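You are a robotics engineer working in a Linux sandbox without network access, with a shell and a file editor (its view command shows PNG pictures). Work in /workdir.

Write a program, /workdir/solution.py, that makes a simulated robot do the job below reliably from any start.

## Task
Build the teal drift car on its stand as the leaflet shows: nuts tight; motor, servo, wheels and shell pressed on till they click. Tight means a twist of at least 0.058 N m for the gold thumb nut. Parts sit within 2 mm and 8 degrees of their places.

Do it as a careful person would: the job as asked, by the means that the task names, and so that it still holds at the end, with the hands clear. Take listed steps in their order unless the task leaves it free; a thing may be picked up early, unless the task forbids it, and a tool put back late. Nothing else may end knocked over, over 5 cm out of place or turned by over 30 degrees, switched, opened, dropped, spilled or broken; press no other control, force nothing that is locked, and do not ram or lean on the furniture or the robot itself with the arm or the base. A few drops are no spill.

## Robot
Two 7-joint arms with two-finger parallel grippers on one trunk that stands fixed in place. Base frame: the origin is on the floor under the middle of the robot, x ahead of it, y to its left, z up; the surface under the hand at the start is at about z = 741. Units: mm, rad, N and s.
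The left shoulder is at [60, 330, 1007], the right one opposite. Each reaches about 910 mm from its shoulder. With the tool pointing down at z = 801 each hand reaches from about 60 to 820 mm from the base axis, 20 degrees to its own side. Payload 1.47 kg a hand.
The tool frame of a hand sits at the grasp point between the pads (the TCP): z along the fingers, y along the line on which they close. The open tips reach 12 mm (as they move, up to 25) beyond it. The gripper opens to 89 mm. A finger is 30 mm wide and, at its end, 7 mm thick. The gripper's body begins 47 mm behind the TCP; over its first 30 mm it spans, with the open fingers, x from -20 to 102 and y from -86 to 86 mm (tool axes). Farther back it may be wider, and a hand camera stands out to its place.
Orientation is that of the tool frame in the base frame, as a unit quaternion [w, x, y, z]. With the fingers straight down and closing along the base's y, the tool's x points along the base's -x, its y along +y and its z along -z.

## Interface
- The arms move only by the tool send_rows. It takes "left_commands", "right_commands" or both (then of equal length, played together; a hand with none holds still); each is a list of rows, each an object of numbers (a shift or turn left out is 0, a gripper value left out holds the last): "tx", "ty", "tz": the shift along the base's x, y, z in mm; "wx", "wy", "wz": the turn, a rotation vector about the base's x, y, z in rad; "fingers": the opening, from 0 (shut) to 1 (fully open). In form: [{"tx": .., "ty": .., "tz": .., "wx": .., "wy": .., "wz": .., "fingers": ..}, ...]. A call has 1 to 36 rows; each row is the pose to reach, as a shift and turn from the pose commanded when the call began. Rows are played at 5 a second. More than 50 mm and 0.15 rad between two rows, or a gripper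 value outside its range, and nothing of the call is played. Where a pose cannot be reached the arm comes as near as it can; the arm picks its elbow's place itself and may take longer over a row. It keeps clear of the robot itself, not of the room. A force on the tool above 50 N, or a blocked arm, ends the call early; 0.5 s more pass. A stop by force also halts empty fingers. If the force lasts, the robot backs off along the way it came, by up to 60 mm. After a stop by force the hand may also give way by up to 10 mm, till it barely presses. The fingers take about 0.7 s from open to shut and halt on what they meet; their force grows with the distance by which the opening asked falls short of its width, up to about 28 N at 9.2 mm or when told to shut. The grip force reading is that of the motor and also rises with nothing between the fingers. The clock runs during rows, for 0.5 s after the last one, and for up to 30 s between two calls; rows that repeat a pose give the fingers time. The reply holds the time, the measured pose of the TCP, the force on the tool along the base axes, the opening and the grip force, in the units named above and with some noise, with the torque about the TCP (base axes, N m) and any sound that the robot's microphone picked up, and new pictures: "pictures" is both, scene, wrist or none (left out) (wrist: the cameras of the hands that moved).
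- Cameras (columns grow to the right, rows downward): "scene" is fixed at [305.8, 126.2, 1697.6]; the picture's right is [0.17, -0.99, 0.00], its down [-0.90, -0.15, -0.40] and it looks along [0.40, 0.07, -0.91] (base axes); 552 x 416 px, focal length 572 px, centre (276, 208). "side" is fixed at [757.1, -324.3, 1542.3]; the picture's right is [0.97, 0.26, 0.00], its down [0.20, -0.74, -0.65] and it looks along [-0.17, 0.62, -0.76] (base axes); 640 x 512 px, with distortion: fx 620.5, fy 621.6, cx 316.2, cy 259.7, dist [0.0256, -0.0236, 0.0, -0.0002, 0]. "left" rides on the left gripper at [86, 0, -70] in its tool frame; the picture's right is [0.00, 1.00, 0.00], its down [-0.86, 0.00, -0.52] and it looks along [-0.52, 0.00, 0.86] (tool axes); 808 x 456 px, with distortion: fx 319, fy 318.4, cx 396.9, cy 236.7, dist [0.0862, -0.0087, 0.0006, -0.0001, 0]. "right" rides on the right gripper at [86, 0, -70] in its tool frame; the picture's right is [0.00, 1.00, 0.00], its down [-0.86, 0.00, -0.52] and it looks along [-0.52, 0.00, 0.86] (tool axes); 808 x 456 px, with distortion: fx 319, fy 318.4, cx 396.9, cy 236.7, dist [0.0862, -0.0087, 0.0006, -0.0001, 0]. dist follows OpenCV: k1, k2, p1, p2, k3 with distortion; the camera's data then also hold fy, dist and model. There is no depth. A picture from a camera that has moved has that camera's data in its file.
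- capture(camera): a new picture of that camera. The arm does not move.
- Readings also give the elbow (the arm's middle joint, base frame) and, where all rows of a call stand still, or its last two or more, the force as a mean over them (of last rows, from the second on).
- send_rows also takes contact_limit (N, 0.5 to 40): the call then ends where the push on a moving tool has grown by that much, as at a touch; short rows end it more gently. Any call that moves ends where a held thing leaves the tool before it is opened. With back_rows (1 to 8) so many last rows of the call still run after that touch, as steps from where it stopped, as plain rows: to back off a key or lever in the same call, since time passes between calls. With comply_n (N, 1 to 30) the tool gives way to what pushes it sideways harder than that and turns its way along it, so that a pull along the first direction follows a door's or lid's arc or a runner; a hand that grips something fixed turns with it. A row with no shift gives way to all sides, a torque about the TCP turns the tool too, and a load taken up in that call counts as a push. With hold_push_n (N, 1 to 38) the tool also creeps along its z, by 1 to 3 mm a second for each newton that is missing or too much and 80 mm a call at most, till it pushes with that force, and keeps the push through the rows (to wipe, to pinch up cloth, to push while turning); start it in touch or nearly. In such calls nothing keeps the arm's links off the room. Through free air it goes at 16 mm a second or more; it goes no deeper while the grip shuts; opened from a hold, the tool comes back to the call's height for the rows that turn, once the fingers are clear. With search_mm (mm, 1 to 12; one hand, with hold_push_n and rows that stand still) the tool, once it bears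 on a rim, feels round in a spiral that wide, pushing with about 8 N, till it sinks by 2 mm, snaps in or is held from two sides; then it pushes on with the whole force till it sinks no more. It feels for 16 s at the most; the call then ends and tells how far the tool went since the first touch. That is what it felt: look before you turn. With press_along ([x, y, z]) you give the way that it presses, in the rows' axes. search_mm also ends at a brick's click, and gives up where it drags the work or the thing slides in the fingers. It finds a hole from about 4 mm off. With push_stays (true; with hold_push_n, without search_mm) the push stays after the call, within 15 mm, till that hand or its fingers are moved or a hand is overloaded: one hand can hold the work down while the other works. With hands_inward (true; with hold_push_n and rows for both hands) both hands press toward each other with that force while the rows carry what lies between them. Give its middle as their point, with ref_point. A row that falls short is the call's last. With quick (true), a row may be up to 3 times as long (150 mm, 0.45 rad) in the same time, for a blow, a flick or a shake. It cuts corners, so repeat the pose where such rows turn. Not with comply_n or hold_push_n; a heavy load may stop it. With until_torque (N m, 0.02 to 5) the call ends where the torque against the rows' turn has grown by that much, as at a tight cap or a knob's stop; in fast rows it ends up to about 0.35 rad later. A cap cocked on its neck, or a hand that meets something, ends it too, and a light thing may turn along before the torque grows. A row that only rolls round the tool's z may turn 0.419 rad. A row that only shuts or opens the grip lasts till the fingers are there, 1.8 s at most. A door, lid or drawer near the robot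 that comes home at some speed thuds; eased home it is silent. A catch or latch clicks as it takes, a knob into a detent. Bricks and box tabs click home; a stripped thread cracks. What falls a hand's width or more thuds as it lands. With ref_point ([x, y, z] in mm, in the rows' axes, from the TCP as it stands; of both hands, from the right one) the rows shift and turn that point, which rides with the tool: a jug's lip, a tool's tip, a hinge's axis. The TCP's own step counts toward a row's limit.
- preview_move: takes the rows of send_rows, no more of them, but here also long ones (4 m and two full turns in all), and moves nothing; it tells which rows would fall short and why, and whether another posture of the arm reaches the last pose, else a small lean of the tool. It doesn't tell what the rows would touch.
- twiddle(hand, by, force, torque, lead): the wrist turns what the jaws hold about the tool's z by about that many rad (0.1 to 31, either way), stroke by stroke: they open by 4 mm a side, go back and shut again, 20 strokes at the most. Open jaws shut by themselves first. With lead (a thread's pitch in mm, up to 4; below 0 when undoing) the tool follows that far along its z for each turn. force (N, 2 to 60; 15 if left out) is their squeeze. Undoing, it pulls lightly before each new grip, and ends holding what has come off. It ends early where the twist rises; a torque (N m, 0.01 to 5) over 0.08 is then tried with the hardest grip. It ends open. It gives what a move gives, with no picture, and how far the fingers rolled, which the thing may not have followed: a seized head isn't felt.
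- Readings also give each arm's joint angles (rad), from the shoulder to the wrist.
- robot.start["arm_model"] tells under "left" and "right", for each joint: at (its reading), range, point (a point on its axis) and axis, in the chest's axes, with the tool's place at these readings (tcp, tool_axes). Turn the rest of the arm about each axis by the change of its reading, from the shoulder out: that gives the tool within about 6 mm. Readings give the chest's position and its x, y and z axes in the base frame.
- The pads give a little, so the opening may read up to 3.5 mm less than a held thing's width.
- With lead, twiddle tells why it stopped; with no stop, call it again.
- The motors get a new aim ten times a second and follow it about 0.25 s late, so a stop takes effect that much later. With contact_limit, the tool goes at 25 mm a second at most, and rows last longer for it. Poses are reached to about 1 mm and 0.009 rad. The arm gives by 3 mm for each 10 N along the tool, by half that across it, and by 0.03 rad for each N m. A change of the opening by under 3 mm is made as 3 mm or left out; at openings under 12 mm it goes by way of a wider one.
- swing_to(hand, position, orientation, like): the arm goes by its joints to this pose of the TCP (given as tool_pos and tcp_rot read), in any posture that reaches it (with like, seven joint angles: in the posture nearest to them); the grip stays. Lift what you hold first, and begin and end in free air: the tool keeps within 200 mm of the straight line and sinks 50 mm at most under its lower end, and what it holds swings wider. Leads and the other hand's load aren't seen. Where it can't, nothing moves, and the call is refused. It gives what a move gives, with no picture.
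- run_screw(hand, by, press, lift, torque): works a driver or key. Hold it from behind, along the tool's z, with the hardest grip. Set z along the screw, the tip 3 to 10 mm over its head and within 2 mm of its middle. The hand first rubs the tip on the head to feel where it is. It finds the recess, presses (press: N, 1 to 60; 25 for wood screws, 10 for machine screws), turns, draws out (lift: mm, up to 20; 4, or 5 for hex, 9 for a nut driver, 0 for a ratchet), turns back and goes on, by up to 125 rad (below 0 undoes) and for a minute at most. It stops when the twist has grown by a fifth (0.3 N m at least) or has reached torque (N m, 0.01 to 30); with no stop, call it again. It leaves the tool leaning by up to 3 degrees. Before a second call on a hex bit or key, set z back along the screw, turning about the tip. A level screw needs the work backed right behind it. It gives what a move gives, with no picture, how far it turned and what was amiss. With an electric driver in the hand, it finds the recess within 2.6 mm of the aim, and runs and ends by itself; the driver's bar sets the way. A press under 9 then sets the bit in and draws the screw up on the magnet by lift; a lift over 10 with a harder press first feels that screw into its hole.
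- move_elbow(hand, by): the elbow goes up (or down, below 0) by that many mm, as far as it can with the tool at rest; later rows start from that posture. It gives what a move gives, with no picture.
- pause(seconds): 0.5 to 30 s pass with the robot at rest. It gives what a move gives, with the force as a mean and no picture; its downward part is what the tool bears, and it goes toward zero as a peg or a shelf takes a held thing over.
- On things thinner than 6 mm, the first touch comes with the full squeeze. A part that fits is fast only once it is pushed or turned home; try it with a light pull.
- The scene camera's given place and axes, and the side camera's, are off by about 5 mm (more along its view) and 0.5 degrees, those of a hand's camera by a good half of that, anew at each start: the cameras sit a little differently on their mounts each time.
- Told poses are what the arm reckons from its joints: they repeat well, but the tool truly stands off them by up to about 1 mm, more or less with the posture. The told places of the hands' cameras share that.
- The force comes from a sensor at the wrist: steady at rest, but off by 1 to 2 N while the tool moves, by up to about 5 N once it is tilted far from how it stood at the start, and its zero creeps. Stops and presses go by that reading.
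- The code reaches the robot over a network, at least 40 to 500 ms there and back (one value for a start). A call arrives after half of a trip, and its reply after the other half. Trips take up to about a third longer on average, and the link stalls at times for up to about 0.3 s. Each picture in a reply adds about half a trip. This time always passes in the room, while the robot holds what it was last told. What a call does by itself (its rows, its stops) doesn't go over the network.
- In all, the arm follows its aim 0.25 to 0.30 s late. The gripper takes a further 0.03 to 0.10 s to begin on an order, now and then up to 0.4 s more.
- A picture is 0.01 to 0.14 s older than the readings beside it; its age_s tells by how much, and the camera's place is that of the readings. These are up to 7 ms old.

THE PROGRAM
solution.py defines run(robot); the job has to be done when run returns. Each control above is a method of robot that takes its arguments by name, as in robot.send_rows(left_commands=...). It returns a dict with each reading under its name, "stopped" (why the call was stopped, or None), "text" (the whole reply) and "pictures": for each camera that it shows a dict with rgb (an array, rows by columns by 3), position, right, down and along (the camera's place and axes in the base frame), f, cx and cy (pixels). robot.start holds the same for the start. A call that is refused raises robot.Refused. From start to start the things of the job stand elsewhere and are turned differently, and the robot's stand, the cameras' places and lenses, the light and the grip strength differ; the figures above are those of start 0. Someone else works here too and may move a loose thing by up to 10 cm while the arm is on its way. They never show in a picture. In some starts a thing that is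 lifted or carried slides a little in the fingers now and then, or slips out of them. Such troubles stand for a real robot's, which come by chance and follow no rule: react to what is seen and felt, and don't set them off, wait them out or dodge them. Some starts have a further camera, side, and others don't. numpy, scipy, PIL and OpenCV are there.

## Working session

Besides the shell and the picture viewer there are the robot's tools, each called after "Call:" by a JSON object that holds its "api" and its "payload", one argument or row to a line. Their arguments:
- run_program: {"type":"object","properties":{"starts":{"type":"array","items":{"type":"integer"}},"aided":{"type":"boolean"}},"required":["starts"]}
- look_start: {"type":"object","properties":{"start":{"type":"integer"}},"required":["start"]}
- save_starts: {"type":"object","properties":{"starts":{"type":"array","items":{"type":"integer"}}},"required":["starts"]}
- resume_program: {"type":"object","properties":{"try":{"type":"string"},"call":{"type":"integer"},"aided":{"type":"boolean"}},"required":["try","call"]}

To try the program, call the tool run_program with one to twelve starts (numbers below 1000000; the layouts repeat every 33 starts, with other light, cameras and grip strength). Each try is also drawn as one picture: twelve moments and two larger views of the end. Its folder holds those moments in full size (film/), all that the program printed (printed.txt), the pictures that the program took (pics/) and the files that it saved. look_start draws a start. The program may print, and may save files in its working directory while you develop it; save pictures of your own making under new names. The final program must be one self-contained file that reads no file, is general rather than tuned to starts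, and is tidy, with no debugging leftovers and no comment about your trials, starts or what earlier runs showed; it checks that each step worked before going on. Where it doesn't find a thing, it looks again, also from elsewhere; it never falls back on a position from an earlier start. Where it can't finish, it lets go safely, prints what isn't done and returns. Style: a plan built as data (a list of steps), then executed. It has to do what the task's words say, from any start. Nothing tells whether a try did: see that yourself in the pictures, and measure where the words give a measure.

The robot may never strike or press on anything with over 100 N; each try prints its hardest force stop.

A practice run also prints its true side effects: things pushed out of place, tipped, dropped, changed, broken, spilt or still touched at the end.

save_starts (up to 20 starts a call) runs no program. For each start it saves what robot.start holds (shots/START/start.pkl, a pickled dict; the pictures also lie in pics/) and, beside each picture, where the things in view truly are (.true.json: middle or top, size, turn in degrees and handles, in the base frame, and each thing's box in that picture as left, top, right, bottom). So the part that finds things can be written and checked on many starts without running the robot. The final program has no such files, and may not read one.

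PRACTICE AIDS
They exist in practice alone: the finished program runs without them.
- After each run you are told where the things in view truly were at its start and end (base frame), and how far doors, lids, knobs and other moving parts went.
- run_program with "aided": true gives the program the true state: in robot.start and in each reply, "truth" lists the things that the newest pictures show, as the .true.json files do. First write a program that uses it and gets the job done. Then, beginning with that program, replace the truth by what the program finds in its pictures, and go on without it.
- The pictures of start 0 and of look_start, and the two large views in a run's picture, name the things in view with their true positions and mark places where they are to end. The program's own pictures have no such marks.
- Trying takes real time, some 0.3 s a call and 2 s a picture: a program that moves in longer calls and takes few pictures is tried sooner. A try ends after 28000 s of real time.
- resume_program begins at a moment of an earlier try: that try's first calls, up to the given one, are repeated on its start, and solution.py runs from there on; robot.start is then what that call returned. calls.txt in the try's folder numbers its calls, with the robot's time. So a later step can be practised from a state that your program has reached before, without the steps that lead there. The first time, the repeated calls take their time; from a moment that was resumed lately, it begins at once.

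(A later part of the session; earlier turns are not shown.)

Call:
{"api": "run_program", "payload": {
  "starts": [36,37,43,44,57,38,41,45,48,49,51],
  "aided": true
}}

```text
start 36: the program ran to its end; ended at 1666 s after 773 calls; force stops 0; side effects: none; picture: runs/027_start36/film.png
truly, at the start (base frame, mm): green speed controller middle [790.0, 350.0, 747.0], turned 44.0 degrees; yellow battery middle [731.0, 230.0, 747.0], turned 30.0 degrees; pink foam bumper middle [684.0, 363.0, 747.0], turned 2.0 degrees; red top deck middle [763.0, 13.0, 754.0], turned -80.0 degrees; orange kit motor middle [777.0, 306.0, 750.0], turned 10.0 degrees; blue steering servo middle [709.0, 298.0, 749.0], turned -173.0 degrees; gold thumb nut middle [761.0, 158.0, 748.0], turned 22.0 degrees; gold thumb nut middle [794.0, 112.0, 748.0], turned -16.0 degrees; white-spoked kit wheel middle [536.0, 274.0, 758.0], turned 14.0 degrees; white-spoked kit wheel middle [579.0, 285.0, 758.0], turned 14.0 degrees; white-spoked kit wheel middle [587.0, 73.0, 758.0], turned 147.0 degrees; white-spoked kit wheel middle [623.0, 48.0, 758.0], turned 147.0 degrees; teal body shell middle [601.0, -61.0, 764.0], turned 70.0 degrees; wheel rack middle [605.0, 61.0, 746.0], turned -123.0 degrees; green start lamp middle [540.0, -340.0, 755.0], turned -81.0 degrees; red start lamp middle [608.0, -310.0, 755.0], turned -84.0 degrees
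truly, at the end (base frame, mm): green speed controller middle [790.0, 350.0, 747.0], turned 44.0 degrees; yellow battery middle [731.0, 230.0, 747.0], turned 30.0 degrees; pink foam bumper middle [684.0, 363.0, 747.0], turned 2.0 degrees; red top deck middle [763.0, 13.0, 754.0], turned -80.0 degrees; orange kit motor middle [777.0, 306.0, 750.0], turned 10.0 degrees; blue steering servo middle [709.0, 298.0, 749.0], turned -173.0 degrees; gold thumb nut middle [761.0, 158.0, 748.0], turned 22.0 degrees; gold thumb nut middle [794.0, 112.0, 748.0], turned -16.0 degrees; white-spoked kit wheel middle [609.0, 100.0, 806.0], turned 179.0 degrees; white-spoked kit wheel middle [610.0, 152.0, 806.0], turned 0.0 degrees; white-spoked kit wheel middle [667.0, 126.0, 812.0], turned -1.0 degrees; white-spoked kit wheel middle [701.0, 151.0, 806.0], turned -1.0 degrees; teal body shell middle [601.0, -61.0, 764.0], turned 70.0 degrees; green start lamp middle [540.0, -340.0, 755.0], turned -81.0 degrees; wheel rack middle [559.0, 280.0, 746.0], turned -76.0 degrees; yellow start lamp middle [593.0, -375.0, 755.0], turned -95.0 degrees
press the front right wheel on: injected drop
press the rear right wheel on: injected drop
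press the rear right wheel on: a move was refused (it found no way there; nothing moved)
press the front left wheel on: injected drop
press the rear left wheel on: no wheel is in sight
press the rear left wheel on: no wheel is in sight
press the rear left wheel on: a move was refused (it found no way there; nothing moved)
press the rear left wheel on: stopped in row 34 (left hand): the arm was blocked
press the rear left wheel on: a move was refused (it found no way there; nothing moved)
press the rear left wheel on: no wheel is in sight
FAILED press the rear left wheel on

start 37: the program ran to its end; ended at 699 s after 403 calls; force stops 0; side effects: none; picture: runs/027_start37/film.png
truly, at the start (base frame, mm): green speed controller middle [519.0, 103.0, 747.0], turned 11.0 degrees; yellow battery middle [754.0, 68.0, 747.0], turned 42.0 degrees; pink foam bumper middle [566.0, 147.0, 747.0], turned -59.0 degrees; red top deck middle [759.0, -3.0, 754.0], turned -83.0 degrees; orange kit motor middle [627.0, 55.0, 750.0], turned 140.0 degrees; blue steering servo middle [649.0, 169.0, 749.0], turned -167.0 degrees; gold thumb nut middle [653.0, 280.0, 748.0], turned -140.0 degrees; gold thumb nut middle [559.0, 89.0, 748.0], turned 69.0 degrees; white-spoked kit wheel middle [547.0, 232.0, 758.0], turned -5.0 degrees; white-spoked kit wheel middle [591.0, 228.0, 758.0], turned -5.0 degrees; white-spoked kit wheel middle [537.0, -39.0, 758.0], turned -161.0 degrees; white-spoked kit wheel middle [579.0, -24.0, 758.0], turned -161.0 degrees; teal body shell middle [707.0, -75.0, 764.0], turned 84.0 degrees; wheel rack middle [557.0, -32.0, 746.0], turned -71.0 degrees; green start lamp middle [540.0, -340.0, 755.0], turned -81.0 degrees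; red start lamp middle [608.0, -310.0, 755.0], turned -84.0 degrees
truly, at the end (base frame, mm): green speed controller middle [519.0, 103.0, 747.0], turned 11.0 degrees; yellow battery middle [754.0, 68.0, 747.0], turned 42.0 degrees; pink foam bumper middle [566.0, 147.0, 747.0], turned -59.0 degrees; red top deck middle [759.0, -3.0, 754.0], turned -83.0 degrees; orange kit motor middle [628.0, 55.0, 750.0], turned 140.0 degrees; blue steering servo middle [649.0, 169.0, 749.0], turned -167.0 degrees; gold thumb nut middle [653.0, 280.0, 748.0], turned -140.0 degrees; gold thumb nut middle [559.0, 89.0, 748.0], turned 69.0 degrees; white-spoked kit wheel middle [701.0, 100.0, 806.0], turned -179.0 degrees; white-spoked kit wheel middle [609.0, 151.0, 806.0], turned -179.0 degrees; white-spoked kit wheel middle [700.0, 152.0, 806.0], turned 1.0 degrees; white-spoked kit wheel middle [610.0, 98.0, 806.0], turned -179.0 degrees; teal body shell middle [707.0, -75.0, 764.0], turned 84.0 degrees; green start lamp middle [540.0, -340.0, 755.0], turned -81.0 degrees; wheel rack middle [570.0, 231.0, 746.0], turned -95.0 degrees; yellow start lamp middle [593.0, -375.0, 755.0], turned -95.0 degrees
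press the front right wheel on: injected drop
press the rear right wheel on: injected drop
press the front left wheel on: injected drop
press the rear left wheel on: injected drop

start 43: the program ran to its end; ended at 1202 s after 708 calls; force stops 0; side effects: none; picture: runs/027_start43/film.png
truly, at the start (base frame, mm): green speed controller middle [742.0, 143.0, 747.0], turned 83.0 degrees; yellow battery middle [631.0, 383.0, 747.0], turned 174.0 degrees; pink foam bumper middle [726.0, 45.0, 747.0], turned 87.0 degrees; red top deck middle [761.0, -10.0, 754.0], turned -99.0 degrees; orange kit motor middle [432.0, 151.0, 748.0], turned 176.0 degrees; blue steering servo middle [558.0, 120.0, 749.0], turned 171.0 degrees; gold thumb nut middle [755.0, 105.0, 748.0], turned -89.0 degrees; gold thumb nut middle [622.0, -30.0, 748.0], turned 162.0 degrees; white-spoked kit wheel middle [549.0, 277.0, 758.0], turned -14.0 degrees; white-spoked kit wheel middle [591.0, 266.0, 758.0], turned -14.0 degrees; white-spoked kit wheel middle [626.0, 20.0, 758.0], turned -168.0 degrees; white-spoked kit wheel middle [669.0, 30.0, 758.0], turned -168.0 degrees; teal body shell middle [584.0, -143.0, 764.0], turned 95.0 degrees; wheel rack middle [647.0, 25.0, 746.0], turned -78.0 degrees; green start lamp middle [540.0, -340.0, 755.0], turned -81.0 degrees; wheel rack middle [569.0, 271.0, 746.0], turned -104.0 degrees
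truly, at the end (base frame, mm): green speed controller middle [742.0, 143.0, 747.0], turned 83.0 degrees; yellow battery middle [631.0, 383.0, 747.0], turned 174.0 degrees; pink foam bumper middle [732.0, 44.0, 747.0], turned 106.0 degrees; red top deck middle [761.0, -10.0, 754.0], turned -99.0 degrees; orange kit motor middle [432.0, 151.0, 748.0], turned 176.0 degrees; blue steering servo middle [558.0, 120.0, 749.0], turned 171.0 degrees; gold thumb nut middle [755.0, 105.0, 748.0], turned -89.0 degrees; gold thumb nut middle [622.0, -30.0, 748.0], turned 162.0 degrees; white-spoked kit wheel middle [610.0, 98.0, 806.0], turned 1.0 degrees; white-spoked kit wheel middle [700.0, 152.0, 806.0], turned 1.0 degrees; white-spoked kit wheel middle [609.0, 151.0, 806.0], turned -175.0 degrees; white-spoked kit wheel middle [701.0, 100.0, 806.0], turned -179.0 degrees; teal body shell middle [584.0, -143.0, 764.0], turned 95.0 degrees; green start lamp middle [540.0, -340.0, 755.0], turned -81.0 degrees; wheel rack middle [572.0, 264.0, 746.0], turned -111.0 degrees; yellow start lamp middle [593.0, -375.0, 755.0], turned -95.0 degrees
press the front right wheel on: injected drop
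press the front right wheel on: the wheel is not where it was
press the rear right wheel on: injected drop
press the front left wheel on: injected drop
press the rear left wheel on: the part slipped out of the fingers
press the rear left wheel on: injected drop

start 44: the program ran to its end; ended at 1587 s after 685 calls; force stops 0; side effects: none; picture: runs/027_start44/film.png
truly, at the start (base frame, mm): green speed controller middle [758.0, 61.0, 747.0], turned -21.0 degrees; yellow battery middle [600.0, 371.0, 747.0], turned -100.0 degrees; pink foam bumper middle [479.0, 281.0, 746.0], turned 136.0 degrees; red top deck middle [783.0, 9.0, 754.0], turned -129.0 degrees; orange kit motor middle [780.0, -96.0, 750.0], turned -135.0 degrees; blue steering servo middle [611.0, 209.0, 749.0], turned 164.0 degrees; gold thumb nut middle [461.0, -6.0, 746.0], turned -99.0 degrees; gold thumb nut middle [721.0, -175.0, 748.0], turned 172.0 degrees; white-spoked kit wheel middle [578.0, 307.0, 758.0], turned -27.0 degrees; white-spoked kit wheel middle [617.0, 288.0, 758.0], turned -27.0 degrees; white-spoked kit wheel middle [586.0, 66.0, 758.0], turned 147.0 degrees; white-spoked kit wheel middle [623.0, 42.0, 758.0], turned 147.0 degrees; teal body shell middle [615.0, -95.0, 764.0], turned -3.0 degrees; green start lamp middle [540.0, -340.0, 755.0], turned -81.0 degrees; red start lamp middle [608.0, -310.0, 755.0], turned -84.0 degrees; kit chassis middle [655.0, 125.0, 810.0], turned -90.0 degrees
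truly, at the end (base frame, mm): green speed controller middle [758.0, 61.0, 747.0], turned -21.0 degrees; yellow battery middle [600.0, 371.0, 747.0], turned -100.0 degrees; pink foam bumper middle [479.0, 281.0, 746.0], turned 136.0 degrees; red top deck middle [783.0, 9.0, 754.0], turned -129.0 degrees; orange kit motor middle [780.0, -96.0, 750.0], turned -135.0 degrees; blue steering servo middle [611.0, 209.0, 749.0], turned 164.0 degrees; gold thumb nut middle [461.0, -6.0, 746.0], turned -99.0 degrees; gold thumb nut middle [721.0, -175.0, 748.0], turned 172.0 degrees; white-spoked kit wheel middle [609.0, 99.0, 806.0], turned 0.0 degrees; white-spoked kit wheel middle [700.0, 151.0, 806.0], turned 180.0 degrees; white-spoked kit wheel middle [717.0, 107.0, 752.0], turned 126.0 degrees; white-spoked kit wheel middle [609.0, 151.0, 806.0], turned 0.0 degrees; teal body shell middle [615.0, -95.0, 764.0], turned -3.0 degrees; green start lamp middle [540.0, -340.0, 755.0], turned -81.0 degrees; yellow start lamp middle [593.0, -375.0, 755.0], turned -95.0 degrees; wheel rack middle [598.0, 297.0, 746.0], turned -117.0 degrees
press the front right wheel on: injected drop
press the rear right wheel on: injected drop
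press the front left wheel on: injected drop
press the rear left wheel on: injected drop
press the rear left wheel on: the wheel cannot be taken where it lies
press the rear left wheel on: the wheel cannot be taken where it lies
press the rear left wheel on: the wheel cannot be taken where it lies
press the rear left wheel on: the wheel cannot be taken where it lies
press the rear left wheel on: the wheel cannot be taken where it lies
FAILED press the rear left wheel on

start 57: the program ran to its end; ended at 1101 s after 663 calls; force stops 0; side effects: none; picture: runs/027_start57/film.png
truly, at the start (base frame, mm): green speed controller middle [684.0, 220.0, 747.0], turned 5.0 degrees; yellow battery middle [592.0, 156.0, 747.0], turned -94.0 degrees; pink foam bumper middle [805.0, 302.0, 747.0], turned 117.0 degrees; red top deck middle [770.0, 96.0, 754.0], turned -93.0 degrees; orange kit motor middle [538.0, 188.0, 750.0], turned -35.0 degrees; blue steering servo middle [571.0, 99.0, 749.0], turned -38.0 degrees; gold thumb nut middle [739.0, 255.0, 748.0], turned -179.0 degrees; gold thumb nut middle [636.0, 52.0, 748.0], turned -16.0 degrees; white-spoked kit wheel middle [572.0, 239.0, 758.0], turned 5.0 degrees; white-spoked kit wheel middle [615.0, 243.0, 758.0], turned 5.0 degrees; white-spoked kit wheel middle [630.0, -11.0, 758.0], turned -162.0 degrees; white-spoked kit wheel middle [671.0, 3.0, 758.0], turned -162.0 degrees; teal body shell middle [583.0, -132.0, 764.0], turned -30.0 degrees; wheel rack middle [593.0, 241.0, 746.0], turned -85.0 degrees; kit chassis middle [655.0, 125.0, 810.0], turned -90.0 degrees
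truly, at the end (base frame, mm): green speed controller middle [684.0, 220.0, 747.0], turned 5.0 degrees; yellow battery middle [592.0, 156.0, 747.0], turned -94.0 degrees; pink foam bumper middle [805.0, 302.0, 747.0], turned 117.0 degrees; red top deck middle [770.0, 96.0, 754.0], turned -93.0 degrees; orange kit motor middle [538.0, 188.0, 750.0], turned -35.0 degrees; blue steering servo middle [571.0, 99.0, 749.0], turned -38.0 degrees; gold thumb nut middle [739.0, 255.0, 748.0], turned -179.0 degrees; gold thumb nut middle [636.0, 52.0, 748.0], turned -16.0 degrees; white-spoked kit wheel middle [673.0, 173.0, 750.0], turned -90.0 degrees; white-spoked kit wheel middle [852.0, 109.0, 746.0], turned 53.0 degrees; white-spoked kit wheel middle [-10.0, -233.0, 58.0], turned -151.0 degrees; white-spoked kit wheel middle [696.0, 75.0, 746.0], turned -7.0 degrees; teal body shell middle [583.0, -132.0, 764.0], turned -30.0 degrees; green start lamp middle [540.0, -340.0, 755.0], turned -81.0 degrees; yellow start lamp middle [593.0, -375.0, 755.0], turned -95.0 degrees; wheel rack middle [593.0, 241.0, 746.0], turned -85.0 degrees
press the front right wheel on: injected drop
press the front right wheel on: a move was refused (it found no way there; nothing moved)
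press the front right wheel on: a move was refused (it found no way there; nothing moved)
press the front right wheel on: a move was refused (it found no way there; nothing moved)
press the front right wheel on: a move was refused (it found no way there; nothing moved)
press the front right wheel on: stopped in row 33 (left hand): the arm was blocked (forearm on something outside)
FAILED press the front right wheel on
press the rear right wheel on: injected drop
press the rear right wheel on: a move was refused (it found no way there; nothing moved)
press the rear right wheel on: stopped in row 32 (left hand): the arm was blocked (forearm on something outside)
press the rear right wheel on: a move was refused (it found no way there; nothing moved)
press the rear right wheel on: a move was refused (it found no way there; nothing moved)
press the rear right wheel on: a move was refused (it found no way there; nothing moved)
FAILED press the rear right wheel on
press the front left wheel on: injected drop
press the front left wheel on: a move was refused (it found no way there; nothing moved)
press the front left wheel on: a move was refused (it found no way there; nothing moved)
press the front left wheel on: a move was refused (it found no way there; nothing moved)
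press the front left wheel on: stopped in row 32 (left hand): the arm was blocked (forearm on something outside)
press the front left wheel on: stopped (left hand): the arm was blocked (forearm on something outside)
FAILED press the front left wheel on
press the rear left wheel on: injected drop
press the rear left wheel on: a move was refused (it found no way there; nothing moved)
press the rear left wheel on: a move was refused (it found no way there; nothing moved)
press the rear left wheel on: a move was refused (it found no way there; nothing moved)
press the rear left wheel on: a move was refused (it found no way there; nothing moved)
press the rear left wheel on: stopped in row 31 (left hand): the arm was blocked (forearm on something outside)
FAILED press the rear left wheel on

start 38: the program ran to its end; ended at 784 s after 407 calls; force stops 0; side effects: none; picture: runs/027_start38/film.png
truly, at the start (base frame, mm): green speed controller middle [659.0, 481.0, 747.0], turned 27.0 degrees; yellow battery middle [629.0, 381.0, 747.0], turned -78.0 degrees; pink foam bumper middle [796.0, 214.0, 747.0], turned 110.0 degrees; red top deck middle [797.0, 61.0, 754.0], turned -90.0 degrees; orange kit motor middle [753.0, 228.0, 750.0], turned -123.0 degrees; blue steering servo middle [644.0, 332.0, 749.0], turned 12.0 degrees; gold thumb nut middle [702.0, 63.0, 748.0], turned 40.0 degrees; gold thumb nut middle [896.0, 296.0, 746.0], turned 136.0 degrees; white-spoked kit wheel middle [630.0, 269.0, 758.0], turned -34.0 degrees; white-spoked kit wheel middle [667.0, 244.0, 758.0], turned -34.0 degrees; white-spoked kit wheel middle [581.0, 92.0, 758.0], turned 176.0 degrees; white-spoked kit wheel middle [625.0, 89.0, 758.0], turned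 176.0 degrees; teal body shell middle [799.0, -64.0, 764.0], turned -127.0 degrees; wheel rack middle [648.0, 257.0, 746.0], turned -124.0 degrees; wheel rack middle [603.0, 90.0, 746.0], turned -94.0 degrees; kit chassis middle [706.0, 175.0, 810.0], turned -90.0 degrees
truly, at the end (base frame, mm): green speed controller middle [719.0, 176.0, 804.0], turned -90.0 degrees; yellow battery middle [629.0, 381.0, 747.0], turned -78.0 degrees; pink foam bumper middle [796.0, 214.0, 747.0], turned 110.0 degrees; red top deck middle [797.0, 61.0, 754.0], turned -90.0 degrees; orange kit motor middle [768.0, 174.0, 808.0], turned -90.0 degrees; blue steering servo middle [673.0, 175.0, 806.0], turned -89.0 degrees; gold thumb nut middle [702.0, 63.0, 748.0], turned 40.0 degrees; gold thumb nut middle [896.0, 296.0, 746.0], turned 136.0 degrees; white-spoked kit wheel middle [630.0, 269.0, 758.0], turned -34.0 degrees; white-spoked kit wheel middle [667.0, 244.0, 758.0], turned -34.0 degrees; white-spoked kit wheel middle [581.0, 92.0, 758.0], turned 176.0 degrees; white-spoked kit wheel middle [625.0, 89.0, 758.0], turned 176.0 degrees; teal body shell middle [799.0, -64.0, 764.0], turned -127.0 degrees; green start lamp middle [590.0, -290.0, 755.0], turned -81.0 degrees; yellow start lamp middle [643.0, -325.0, 755.0], turned -95.0 degrees; wheel rack middle [648.0, 257.0, 746.0], turned -124.0 degrees
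press the motor in: injected drop
press the motor in: the part slipped out of the fingers
press the motor in: the motor cannot be pressed
press the motor in: the motor cannot be pressed
press the motor in: the motor cannot be pressed
press the motor in: the motor cannot be pressed
FAILED press the motor in
press the servo in: injected drop
set the speed controller in: injected drop

start 41: the program ran to its end; ended at 697 s after 286 calls; force stops 0; side effects: none; picture: runs/027_start41/film.png
truly, at the start (base frame, mm): green speed controller middle [567.0, 163.0, 747.0], turned -148.0 degrees; yellow battery middle [751.0, 316.0, 747.0], turned 40.0 degrees; pink foam bumper middle [617.0, 64.0, 747.0], turned -83.0 degrees; red top deck middle [691.0, 35.0, 754.0], turned -108.0 degrees; orange kit motor middle [760.0, 240.0, 750.0], turned 171.0 degrees; blue steering servo middle [435.0, 181.0, 747.0], turned 35.0 degrees; gold thumb nut middle [426.0, -23.0, 746.0], turned -61.0 degrees; gold thumb nut middle [743.0, 129.0, 748.0], turned -8.0 degrees; white-spoked kit wheel middle [611.0, 244.0, 758.0], turned 2.0 degrees; white-spoked kit wheel middle [655.0, 246.0, 758.0], turned 2.0 degrees; white-spoked kit wheel middle [653.0, -62.0, 758.0], turned -175.0 degrees; white-spoked kit wheel middle [697.0, -58.0, 758.0], turned -175.0 degrees; teal body shell middle [624.0, -196.0, 764.0], turned -136.0 degrees; green start lamp middle [540.0, -340.0, 755.0], turned -81.0 degrees; kit chassis middle [655.0, 125.0, 810.0], turned -90.0 degrees; red start lamp middle [608.0, -310.0, 755.0], turned -84.0 degrees
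truly, at the end (base frame, mm): green speed controller middle [567.0, 163.0, 747.0], turned -148.0 degrees; yellow battery middle [650.0, 126.0, 804.0], turned -89.0 degrees; pink foam bumper middle [588.0, 125.0, 804.0], turned -90.0 degrees; red top deck middle [660.0, 74.0, 743.0], turned -100.0 degrees; orange kit motor middle [760.0, 240.0, 750.0], turned 171.0 degrees; blue steering servo middle [435.0, 181.0, 747.0], turned 35.0 degrees; gold thumb nut middle [426.0, -23.0, 746.0], turned -61.0 degrees; gold thumb nut middle [743.0, 129.0, 748.0], turned -8.0 degrees; white-spoked kit wheel middle [611.0, 244.0, 758.0], turned 2.0 degrees; white-spoked kit wheel middle [655.0, 246.0, 758.0], turned 2.0 degrees; white-spoked kit wheel middle [653.0, -62.0, 758.0], turned -175.0 degrees; white-spoked kit wheel middle [697.0, -58.0, 758.0], turned -175.0 degrees; teal body shell middle [624.0, -196.0, 764.0], turned -136.0 degrees; green start lamp middle [540.0, -340.0, 755.0], turned -81.0 degrees; yellow start lamp middle [593.0, -375.0, 755.0], turned -95.0 degrees; red start lamp middle [608.0, -310.0, 755.0], turned -84.0 degrees
set the battery in: injected drop
set the bumper on its pins: injected drop
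set the top deck on its studs: injected drop
set the top deck on its studs: the part slipped out of the fingers
set the top deck on its studs: the top deck cannot be taken where it lies
set the top deck on its studs: the top deck cannot be taken where it lies
set the top deck on its studs: the top deck cannot be taken where it lies
set the top deck on its studs: the top deck cannot be taken where it lies
FAILED set the top deck on its studs

start 45: the program ran to its end; ended at 423 s after 233 calls; force stops 0; side effects: none; picture: runs/027_start45/film.png
truly, at the start (base frame, mm): green speed controller middle [573.0, 151.0, 747.0], turned -146.0 degrees; yellow battery middle [629.0, 184.0, 747.0], turned 46.0 degrees; pink foam bumper middle [680.0, 387.0, 747.0], turned 61.0 degrees; red top deck middle [800.0, 91.0, 754.0], turned -85.0 degrees; orange kit motor middle [851.0, -15.0, 750.0], turned -91.0 degrees; blue steering servo middle [854.0, 232.0, 749.0], turned 88.0 degrees; gold thumb nut middle [803.0, 311.0, 748.0], turned 109.0 degrees; gold thumb nut middle [736.0, 273.0, 748.0], turned -131.0 degrees; white-spoked kit wheel middle [605.0, 332.0, 758.0], turned 3.0 degrees; white-spoked kit wheel middle [649.0, 334.0, 758.0], turned 3.0 degrees; white-spoked kit wheel middle [633.0, 123.0, 758.0], turned 153.0 degrees; white-spoked kit wheel middle [672.0, 103.0, 758.0], turned 153.0 degrees; teal body shell middle [678.0, -98.0, 764.0], turned 58.0 degrees; wheel rack middle [627.0, 333.0, 746.0], turned -87.0 degrees; kit chassis middle [705.0, 225.0, 810.0], turned -90.0 degrees; green start lamp middle [590.0, -240.0, 755.0], turned -81.0 degrees
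truly, at the end (base frame, mm): green speed controller middle [573.0, 151.0, 747.0], turned -146.0 degrees; yellow battery middle [629.0, 184.0, 747.0], turned 46.0 degrees; pink foam bumper middle [680.0, 387.0, 747.0], turned 61.0 degrees; red top deck middle [710.0, 226.0, 812.0], turned -90.0 degrees; orange kit motor middle [851.0, -15.0, 750.0], turned -91.0 degrees; blue steering servo middle [854.0, 232.0, 749.0], turned 88.0 degrees; gold thumb nut middle [733.0, 225.0, 823.0], turned -124.0 degrees; gold thumb nut middle [687.0, 225.0, 823.0], turned 62.0 degrees; white-spoked kit wheel middle [605.0, 332.0, 758.0], turned 3.0 degrees; white-spoked kit wheel middle [649.0, 334.0, 758.0], turned 3.0 degrees; white-spoked kit wheel middle [633.0, 123.0, 758.0], turned 153.0 degrees; white-spoked kit wheel middle [672.0, 103.0, 758.0], turned 153.0 degrees; teal body shell middle [678.0, -98.0, 764.0], turned 58.0 degrees; blue gantry beam middle [602.0, -475.0, 755.0], turned -90.0 degrees; wheel rack middle [627.0, 333.0, 746.0], turned -87.0 degrees; green start lamp middle [590.0, -240.0, 755.0], turned -81.0 degrees
set the top deck on its studs: injected drop
tighten the front nut: injected drop
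tighten the rear nut: injected drop

start 48: the program ran to its end; ended at 567 s after 278 calls; force stops 0; side effects: none; picture: runs/027_start48/film.png
truly, at the start (base frame, mm): green speed controller middle [743.0, 428.0, 747.0], turned 60.0 degrees; yellow battery middle [767.0, 245.0, 747.0], turned -103.0 degrees; pink foam bumper middle [771.0, 373.0, 747.0], turned 158.0 degrees; red top deck middle [617.0, 36.0, 754.0], turned -51.0 degrees; orange kit motor middle [734.0, 318.0, 750.0], turned 57.0 degrees; blue steering servo middle [812.0, 123.0, 749.0], turned 173.0 degrees; gold thumb nut middle [726.0, -11.0, 748.0], turned -172.0 degrees; gold thumb nut middle [752.0, 35.0, 748.0], turned -173.0 degrees; white-spoked kit wheel middle [594.0, 253.0, 758.0], turned -30.0 degrees; white-spoked kit wheel middle [632.0, 231.0, 758.0], turned -30.0 degrees; white-spoked kit wheel middle [628.0, -37.0, 758.0], turned 147.0 degrees; white-spoked kit wheel middle [664.0, -61.0, 758.0], turned 147.0 degrees; teal body shell middle [603.0, -168.0, 764.0], turned 116.0 degrees; wheel rack middle [645.0, -48.0, 746.0], turned -123.0 degrees; green start lamp middle [540.0, -340.0, 755.0], turned -81.0 degrees; deck rest middle [617.0, 36.0, 747.0], turned -51.0 degrees
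truly, at the end (base frame, mm): green speed controller middle [743.0, 428.0, 747.0], turned 60.0 degrees; yellow battery middle [767.0, 245.0, 747.0], turned -103.0 degrees; pink foam bumper middle [771.0, 373.0, 747.0], turned 158.0 degrees; red top deck middle [660.0, 125.0, 812.0], turned -91.0 degrees; orange kit motor middle [734.0, 318.0, 750.0], turned 57.0 degrees; blue steering servo middle [812.0, 123.0, 749.0], turned 173.0 degrees; gold thumb nut middle [726.0, -21.0, 749.0], turned -147.0 degrees; gold thumb nut middle [636.0, 126.0, 823.0], turned -157.0 degrees; white-spoked kit wheel middle [594.0, 253.0, 758.0], turned -30.0 degrees; white-spoked kit wheel middle [632.0, 231.0, 758.0], turned -30.0 degrees; white-spoked kit wheel middle [628.0, -37.0, 758.0], turned 147.0 degrees; white-spoked kit wheel middle [664.0, -61.0, 758.0], turned 147.0 degrees; teal body shell middle [654.0, 125.0, 825.0], turned -90.0 degrees; green start lamp middle [540.0, -340.0, 755.0], turned -81.0 degrees; red start lamp middle [608.0, -310.0, 755.0], turned -84.0 degrees; wheel rack middle [612.0, 242.0, 746.0], turned -120.0 degrees
set the top deck on its studs: injected drop
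tighten the front nut: injected drop
press the shell on: injected drop

start 49: the program ran to its end; ended at 850 s after 388 calls; force stops 0; side effects: none; picture: runs/027_start49/film.png
truly, at the start (base frame, mm): green speed controller middle [503.0, 344.0, 747.0], turned 69.0 degrees; yellow battery middle [538.0, 89.0, 747.0], turned -142.0 degrees; pink foam bumper middle [739.0, 371.0, 747.0], turned -169.0 degrees; red top deck middle [775.0, 87.0, 754.0], turned -58.0 degrees; orange kit motor middle [718.0, 439.0, 750.0], turned -81.0 degrees; blue steering servo middle [788.0, 276.0, 749.0], turned -112.0 degrees; gold thumb nut middle [710.0, 253.0, 748.0], turned -149.0 degrees; gold thumb nut middle [589.0, 259.0, 748.0], turned -88.0 degrees; white-spoked kit wheel middle [604.0, 322.0, 758.0], turned 11.0 degrees; white-spoked kit wheel middle [647.0, 331.0, 758.0], turned 11.0 degrees; white-spoked kit wheel middle [610.0, 67.0, 758.0], turned 161.0 degrees; white-spoked kit wheel middle [651.0, 53.0, 758.0], turned 161.0 degrees; teal body shell middle [426.0, 119.0, 762.0], turned 17.0 degrees; wheel rack middle [624.0, 326.0, 746.0], turned -79.0 degrees; kit chassis middle [655.0, 175.0, 810.0], turned -90.0 degrees; wheel rack middle [630.0, 60.0, 746.0], turned -109.0 degrees
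truly, at the end (base frame, mm): green speed controller middle [668.0, 176.0, 804.0], turned 90.0 degrees; yellow battery middle [538.0, 89.0, 747.0], turned -142.0 degrees; pink foam bumper middle [739.0, 371.0, 747.0], turned -169.0 degrees; red top deck middle [775.0, 87.0, 754.0], turned -58.0 degrees; orange kit motor middle [718.0, 173.0, 807.0], turned -90.0 degrees; blue steering servo middle [624.0, 176.0, 807.0], turned -89.0 degrees; gold thumb nut middle [710.0, 253.0, 748.0], turned -149.0 degrees; gold thumb nut middle [589.0, 259.0, 748.0], turned -88.0 degrees; white-spoked kit wheel middle [602.0, 322.0, 759.0], turned -167.0 degrees; white-spoked kit wheel middle [646.0, 331.0, 759.0], turned 10.0 degrees; white-spoked kit wheel middle [610.0, 67.0, 758.0], turned 161.0 degrees; white-spoked kit wheel middle [651.0, 53.0, 758.0], turned 161.0 degrees; teal body shell middle [426.0, 119.0, 762.0], turned 17.0 degrees; wheel rack middle [624.0, 327.0, 746.0], turned -79.0 degrees; red start lamp middle [608.0, -260.0, 755.0], turned -84.0 degrees; kit chassis middle [656.0, 176.0, 810.0], turned -90.0 degrees
press the motor in: injected drop
press the motor in: the motor cannot be taken where it lies
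press the motor in: the motor is not where it was
press the servo in: injected drop
set the speed controller in: injected drop

start 51: the program ran to its end; ended at 659 s after 323 calls; force stops 0; side effects: none; picture: runs/027_start51/film.png
truly, at the start (base frame, mm): green speed controller middle [537.0, 223.0, 747.0], turned 132.0 degrees; yellow battery middle [755.0, 453.0, 747.0], turned 57.0 degrees; pink foam bumper middle [720.0, -40.0, 747.0], turned 123.0 degrees; red top deck middle [766.0, 162.0, 754.0], turned -99.0 degrees; orange kit motor middle [646.0, 44.0, 750.0], turned -90.0 degrees; blue steering servo middle [644.0, 252.0, 749.0], turned 89.0 degrees; gold thumb nut middle [712.0, 299.0, 748.0], turned -93.0 degrees; gold thumb nut middle [541.0, 133.0, 748.0], turned 70.0 degrees; white-spoked kit wheel middle [585.0, 346.0, 758.0], turned -23.0 degrees; white-spoked kit wheel middle [626.0, 329.0, 758.0], turned -23.0 degrees; white-spoked kit wheel middle [537.0, 55.0, 758.0], turned 180.0 degrees; white-spoked kit wheel middle [581.0, 54.0, 758.0], turned 180.0 degrees; teal body shell middle [581.0, -83.0, 764.0], turned -108.0 degrees; wheel rack middle [558.0, 55.0, 746.0], turned -90.0 degrees; green start lamp middle [540.0, -290.0, 755.0], turned -81.0 degrees; wheel rack middle [605.0, 338.0, 746.0], turned -113.0 degrees
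truly, at the end (base frame, mm): green speed controller middle [537.0, 223.0, 747.0], turned 132.0 degrees; yellow battery middle [650.0, 176.0, 804.0], turned -90.0 degrees; pink foam bumper middle [588.0, 176.0, 804.0], turned -89.0 degrees; red top deck middle [669.0, 149.0, 803.0], turned 113.0 degrees; orange kit motor middle [646.0, 44.0, 750.0], turned -90.0 degrees; blue steering servo middle [644.0, 252.0, 749.0], turned 89.0 degrees; gold thumb nut middle [712.0, 299.0, 748.0], turned -93.0 degrees; gold thumb nut middle [541.0, 133.0, 748.0], turned 70.0 degrees; white-spoked kit wheel middle [585.0, 346.0, 758.0], turned -23.0 degrees; white-spoked kit wheel middle [626.0, 329.0, 758.0], turned -23.0 degrees; white-spoked kit wheel middle [537.0, 55.0, 758.0], turned 180.0 degrees; white-spoked kit wheel middle [581.0, 54.0, 758.0], turned 180.0 degrees; teal body shell middle [581.0, -83.0, 764.0], turned -108.0 degrees; green start lamp middle [540.0, -290.0, 755.0], turned -81.0 degrees; blue gantry beam middle [552.0, -525.0, 755.0], turned -90.0 degrees; yellow start lamp middle [593.0, -325.0, 755.0], turned -95.0 degrees
set the battery in: injected drop
set the battery in: no clear way for the arm
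set the bumper on its pins: injected drop
set the top deck on its studs: injected drop
set the top deck on its studs: the top deck cannot be taken where it lies
set the top deck on its studs: the top deck cannot be taken where it lies
set the top deck on its studs: the top deck cannot be taken where it lies
set the top deck on its studs: the top deck cannot be taken where it lies
set the top deck on its studs: the top deck cannot be taken where it lies
FAILED set the top deck on its studs
```

```bash
cd /workdir && ls && wc -l src/*.py && ls runs | tail -30
```

```text
L.py
armfit.py
build.sh
cal5.pkl
cal8r.pkl
cam0.py
col.py
dev0.py
dev1.py
dev2.py
dim_ch.py
dim_parts.py
dim_shell.py
dims.py
drops.py
dv.py
ed.py
exp.py
ft.py
gridcal.py
inj.py
lib0.py
meas.py
mont.py
off.py
orth.py
pics
plot.py
runs
s0.txt
s1.txt
shots
sim.py
simr.py
solution.py
src
start0
stiff.py
t.py
t2.py
util.py
v
   209 src/a_geom.py
   178 src/b_view.py
    60 src/c_calib.py
   181 src/d_kit.py
   265 src/e_arm.py
   436 src/f_plan.py
   270 src/g_find.py
   632 src/h_steps.py
  2231 total
023_start43
023_start44
023_start57
024_start16
024_start18
024_start2
024_start22
024_start27
024_start30
024_start31
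024_start7
025_start16
025_start18
025_start2
025_start27
025_start30
025_start7
026_start35
026_start38
027_start36
027_start37
027_start38
027_start41
027_start43
027_start44
027_start45
027_start48
027_start49
027_start51
027_start57
```

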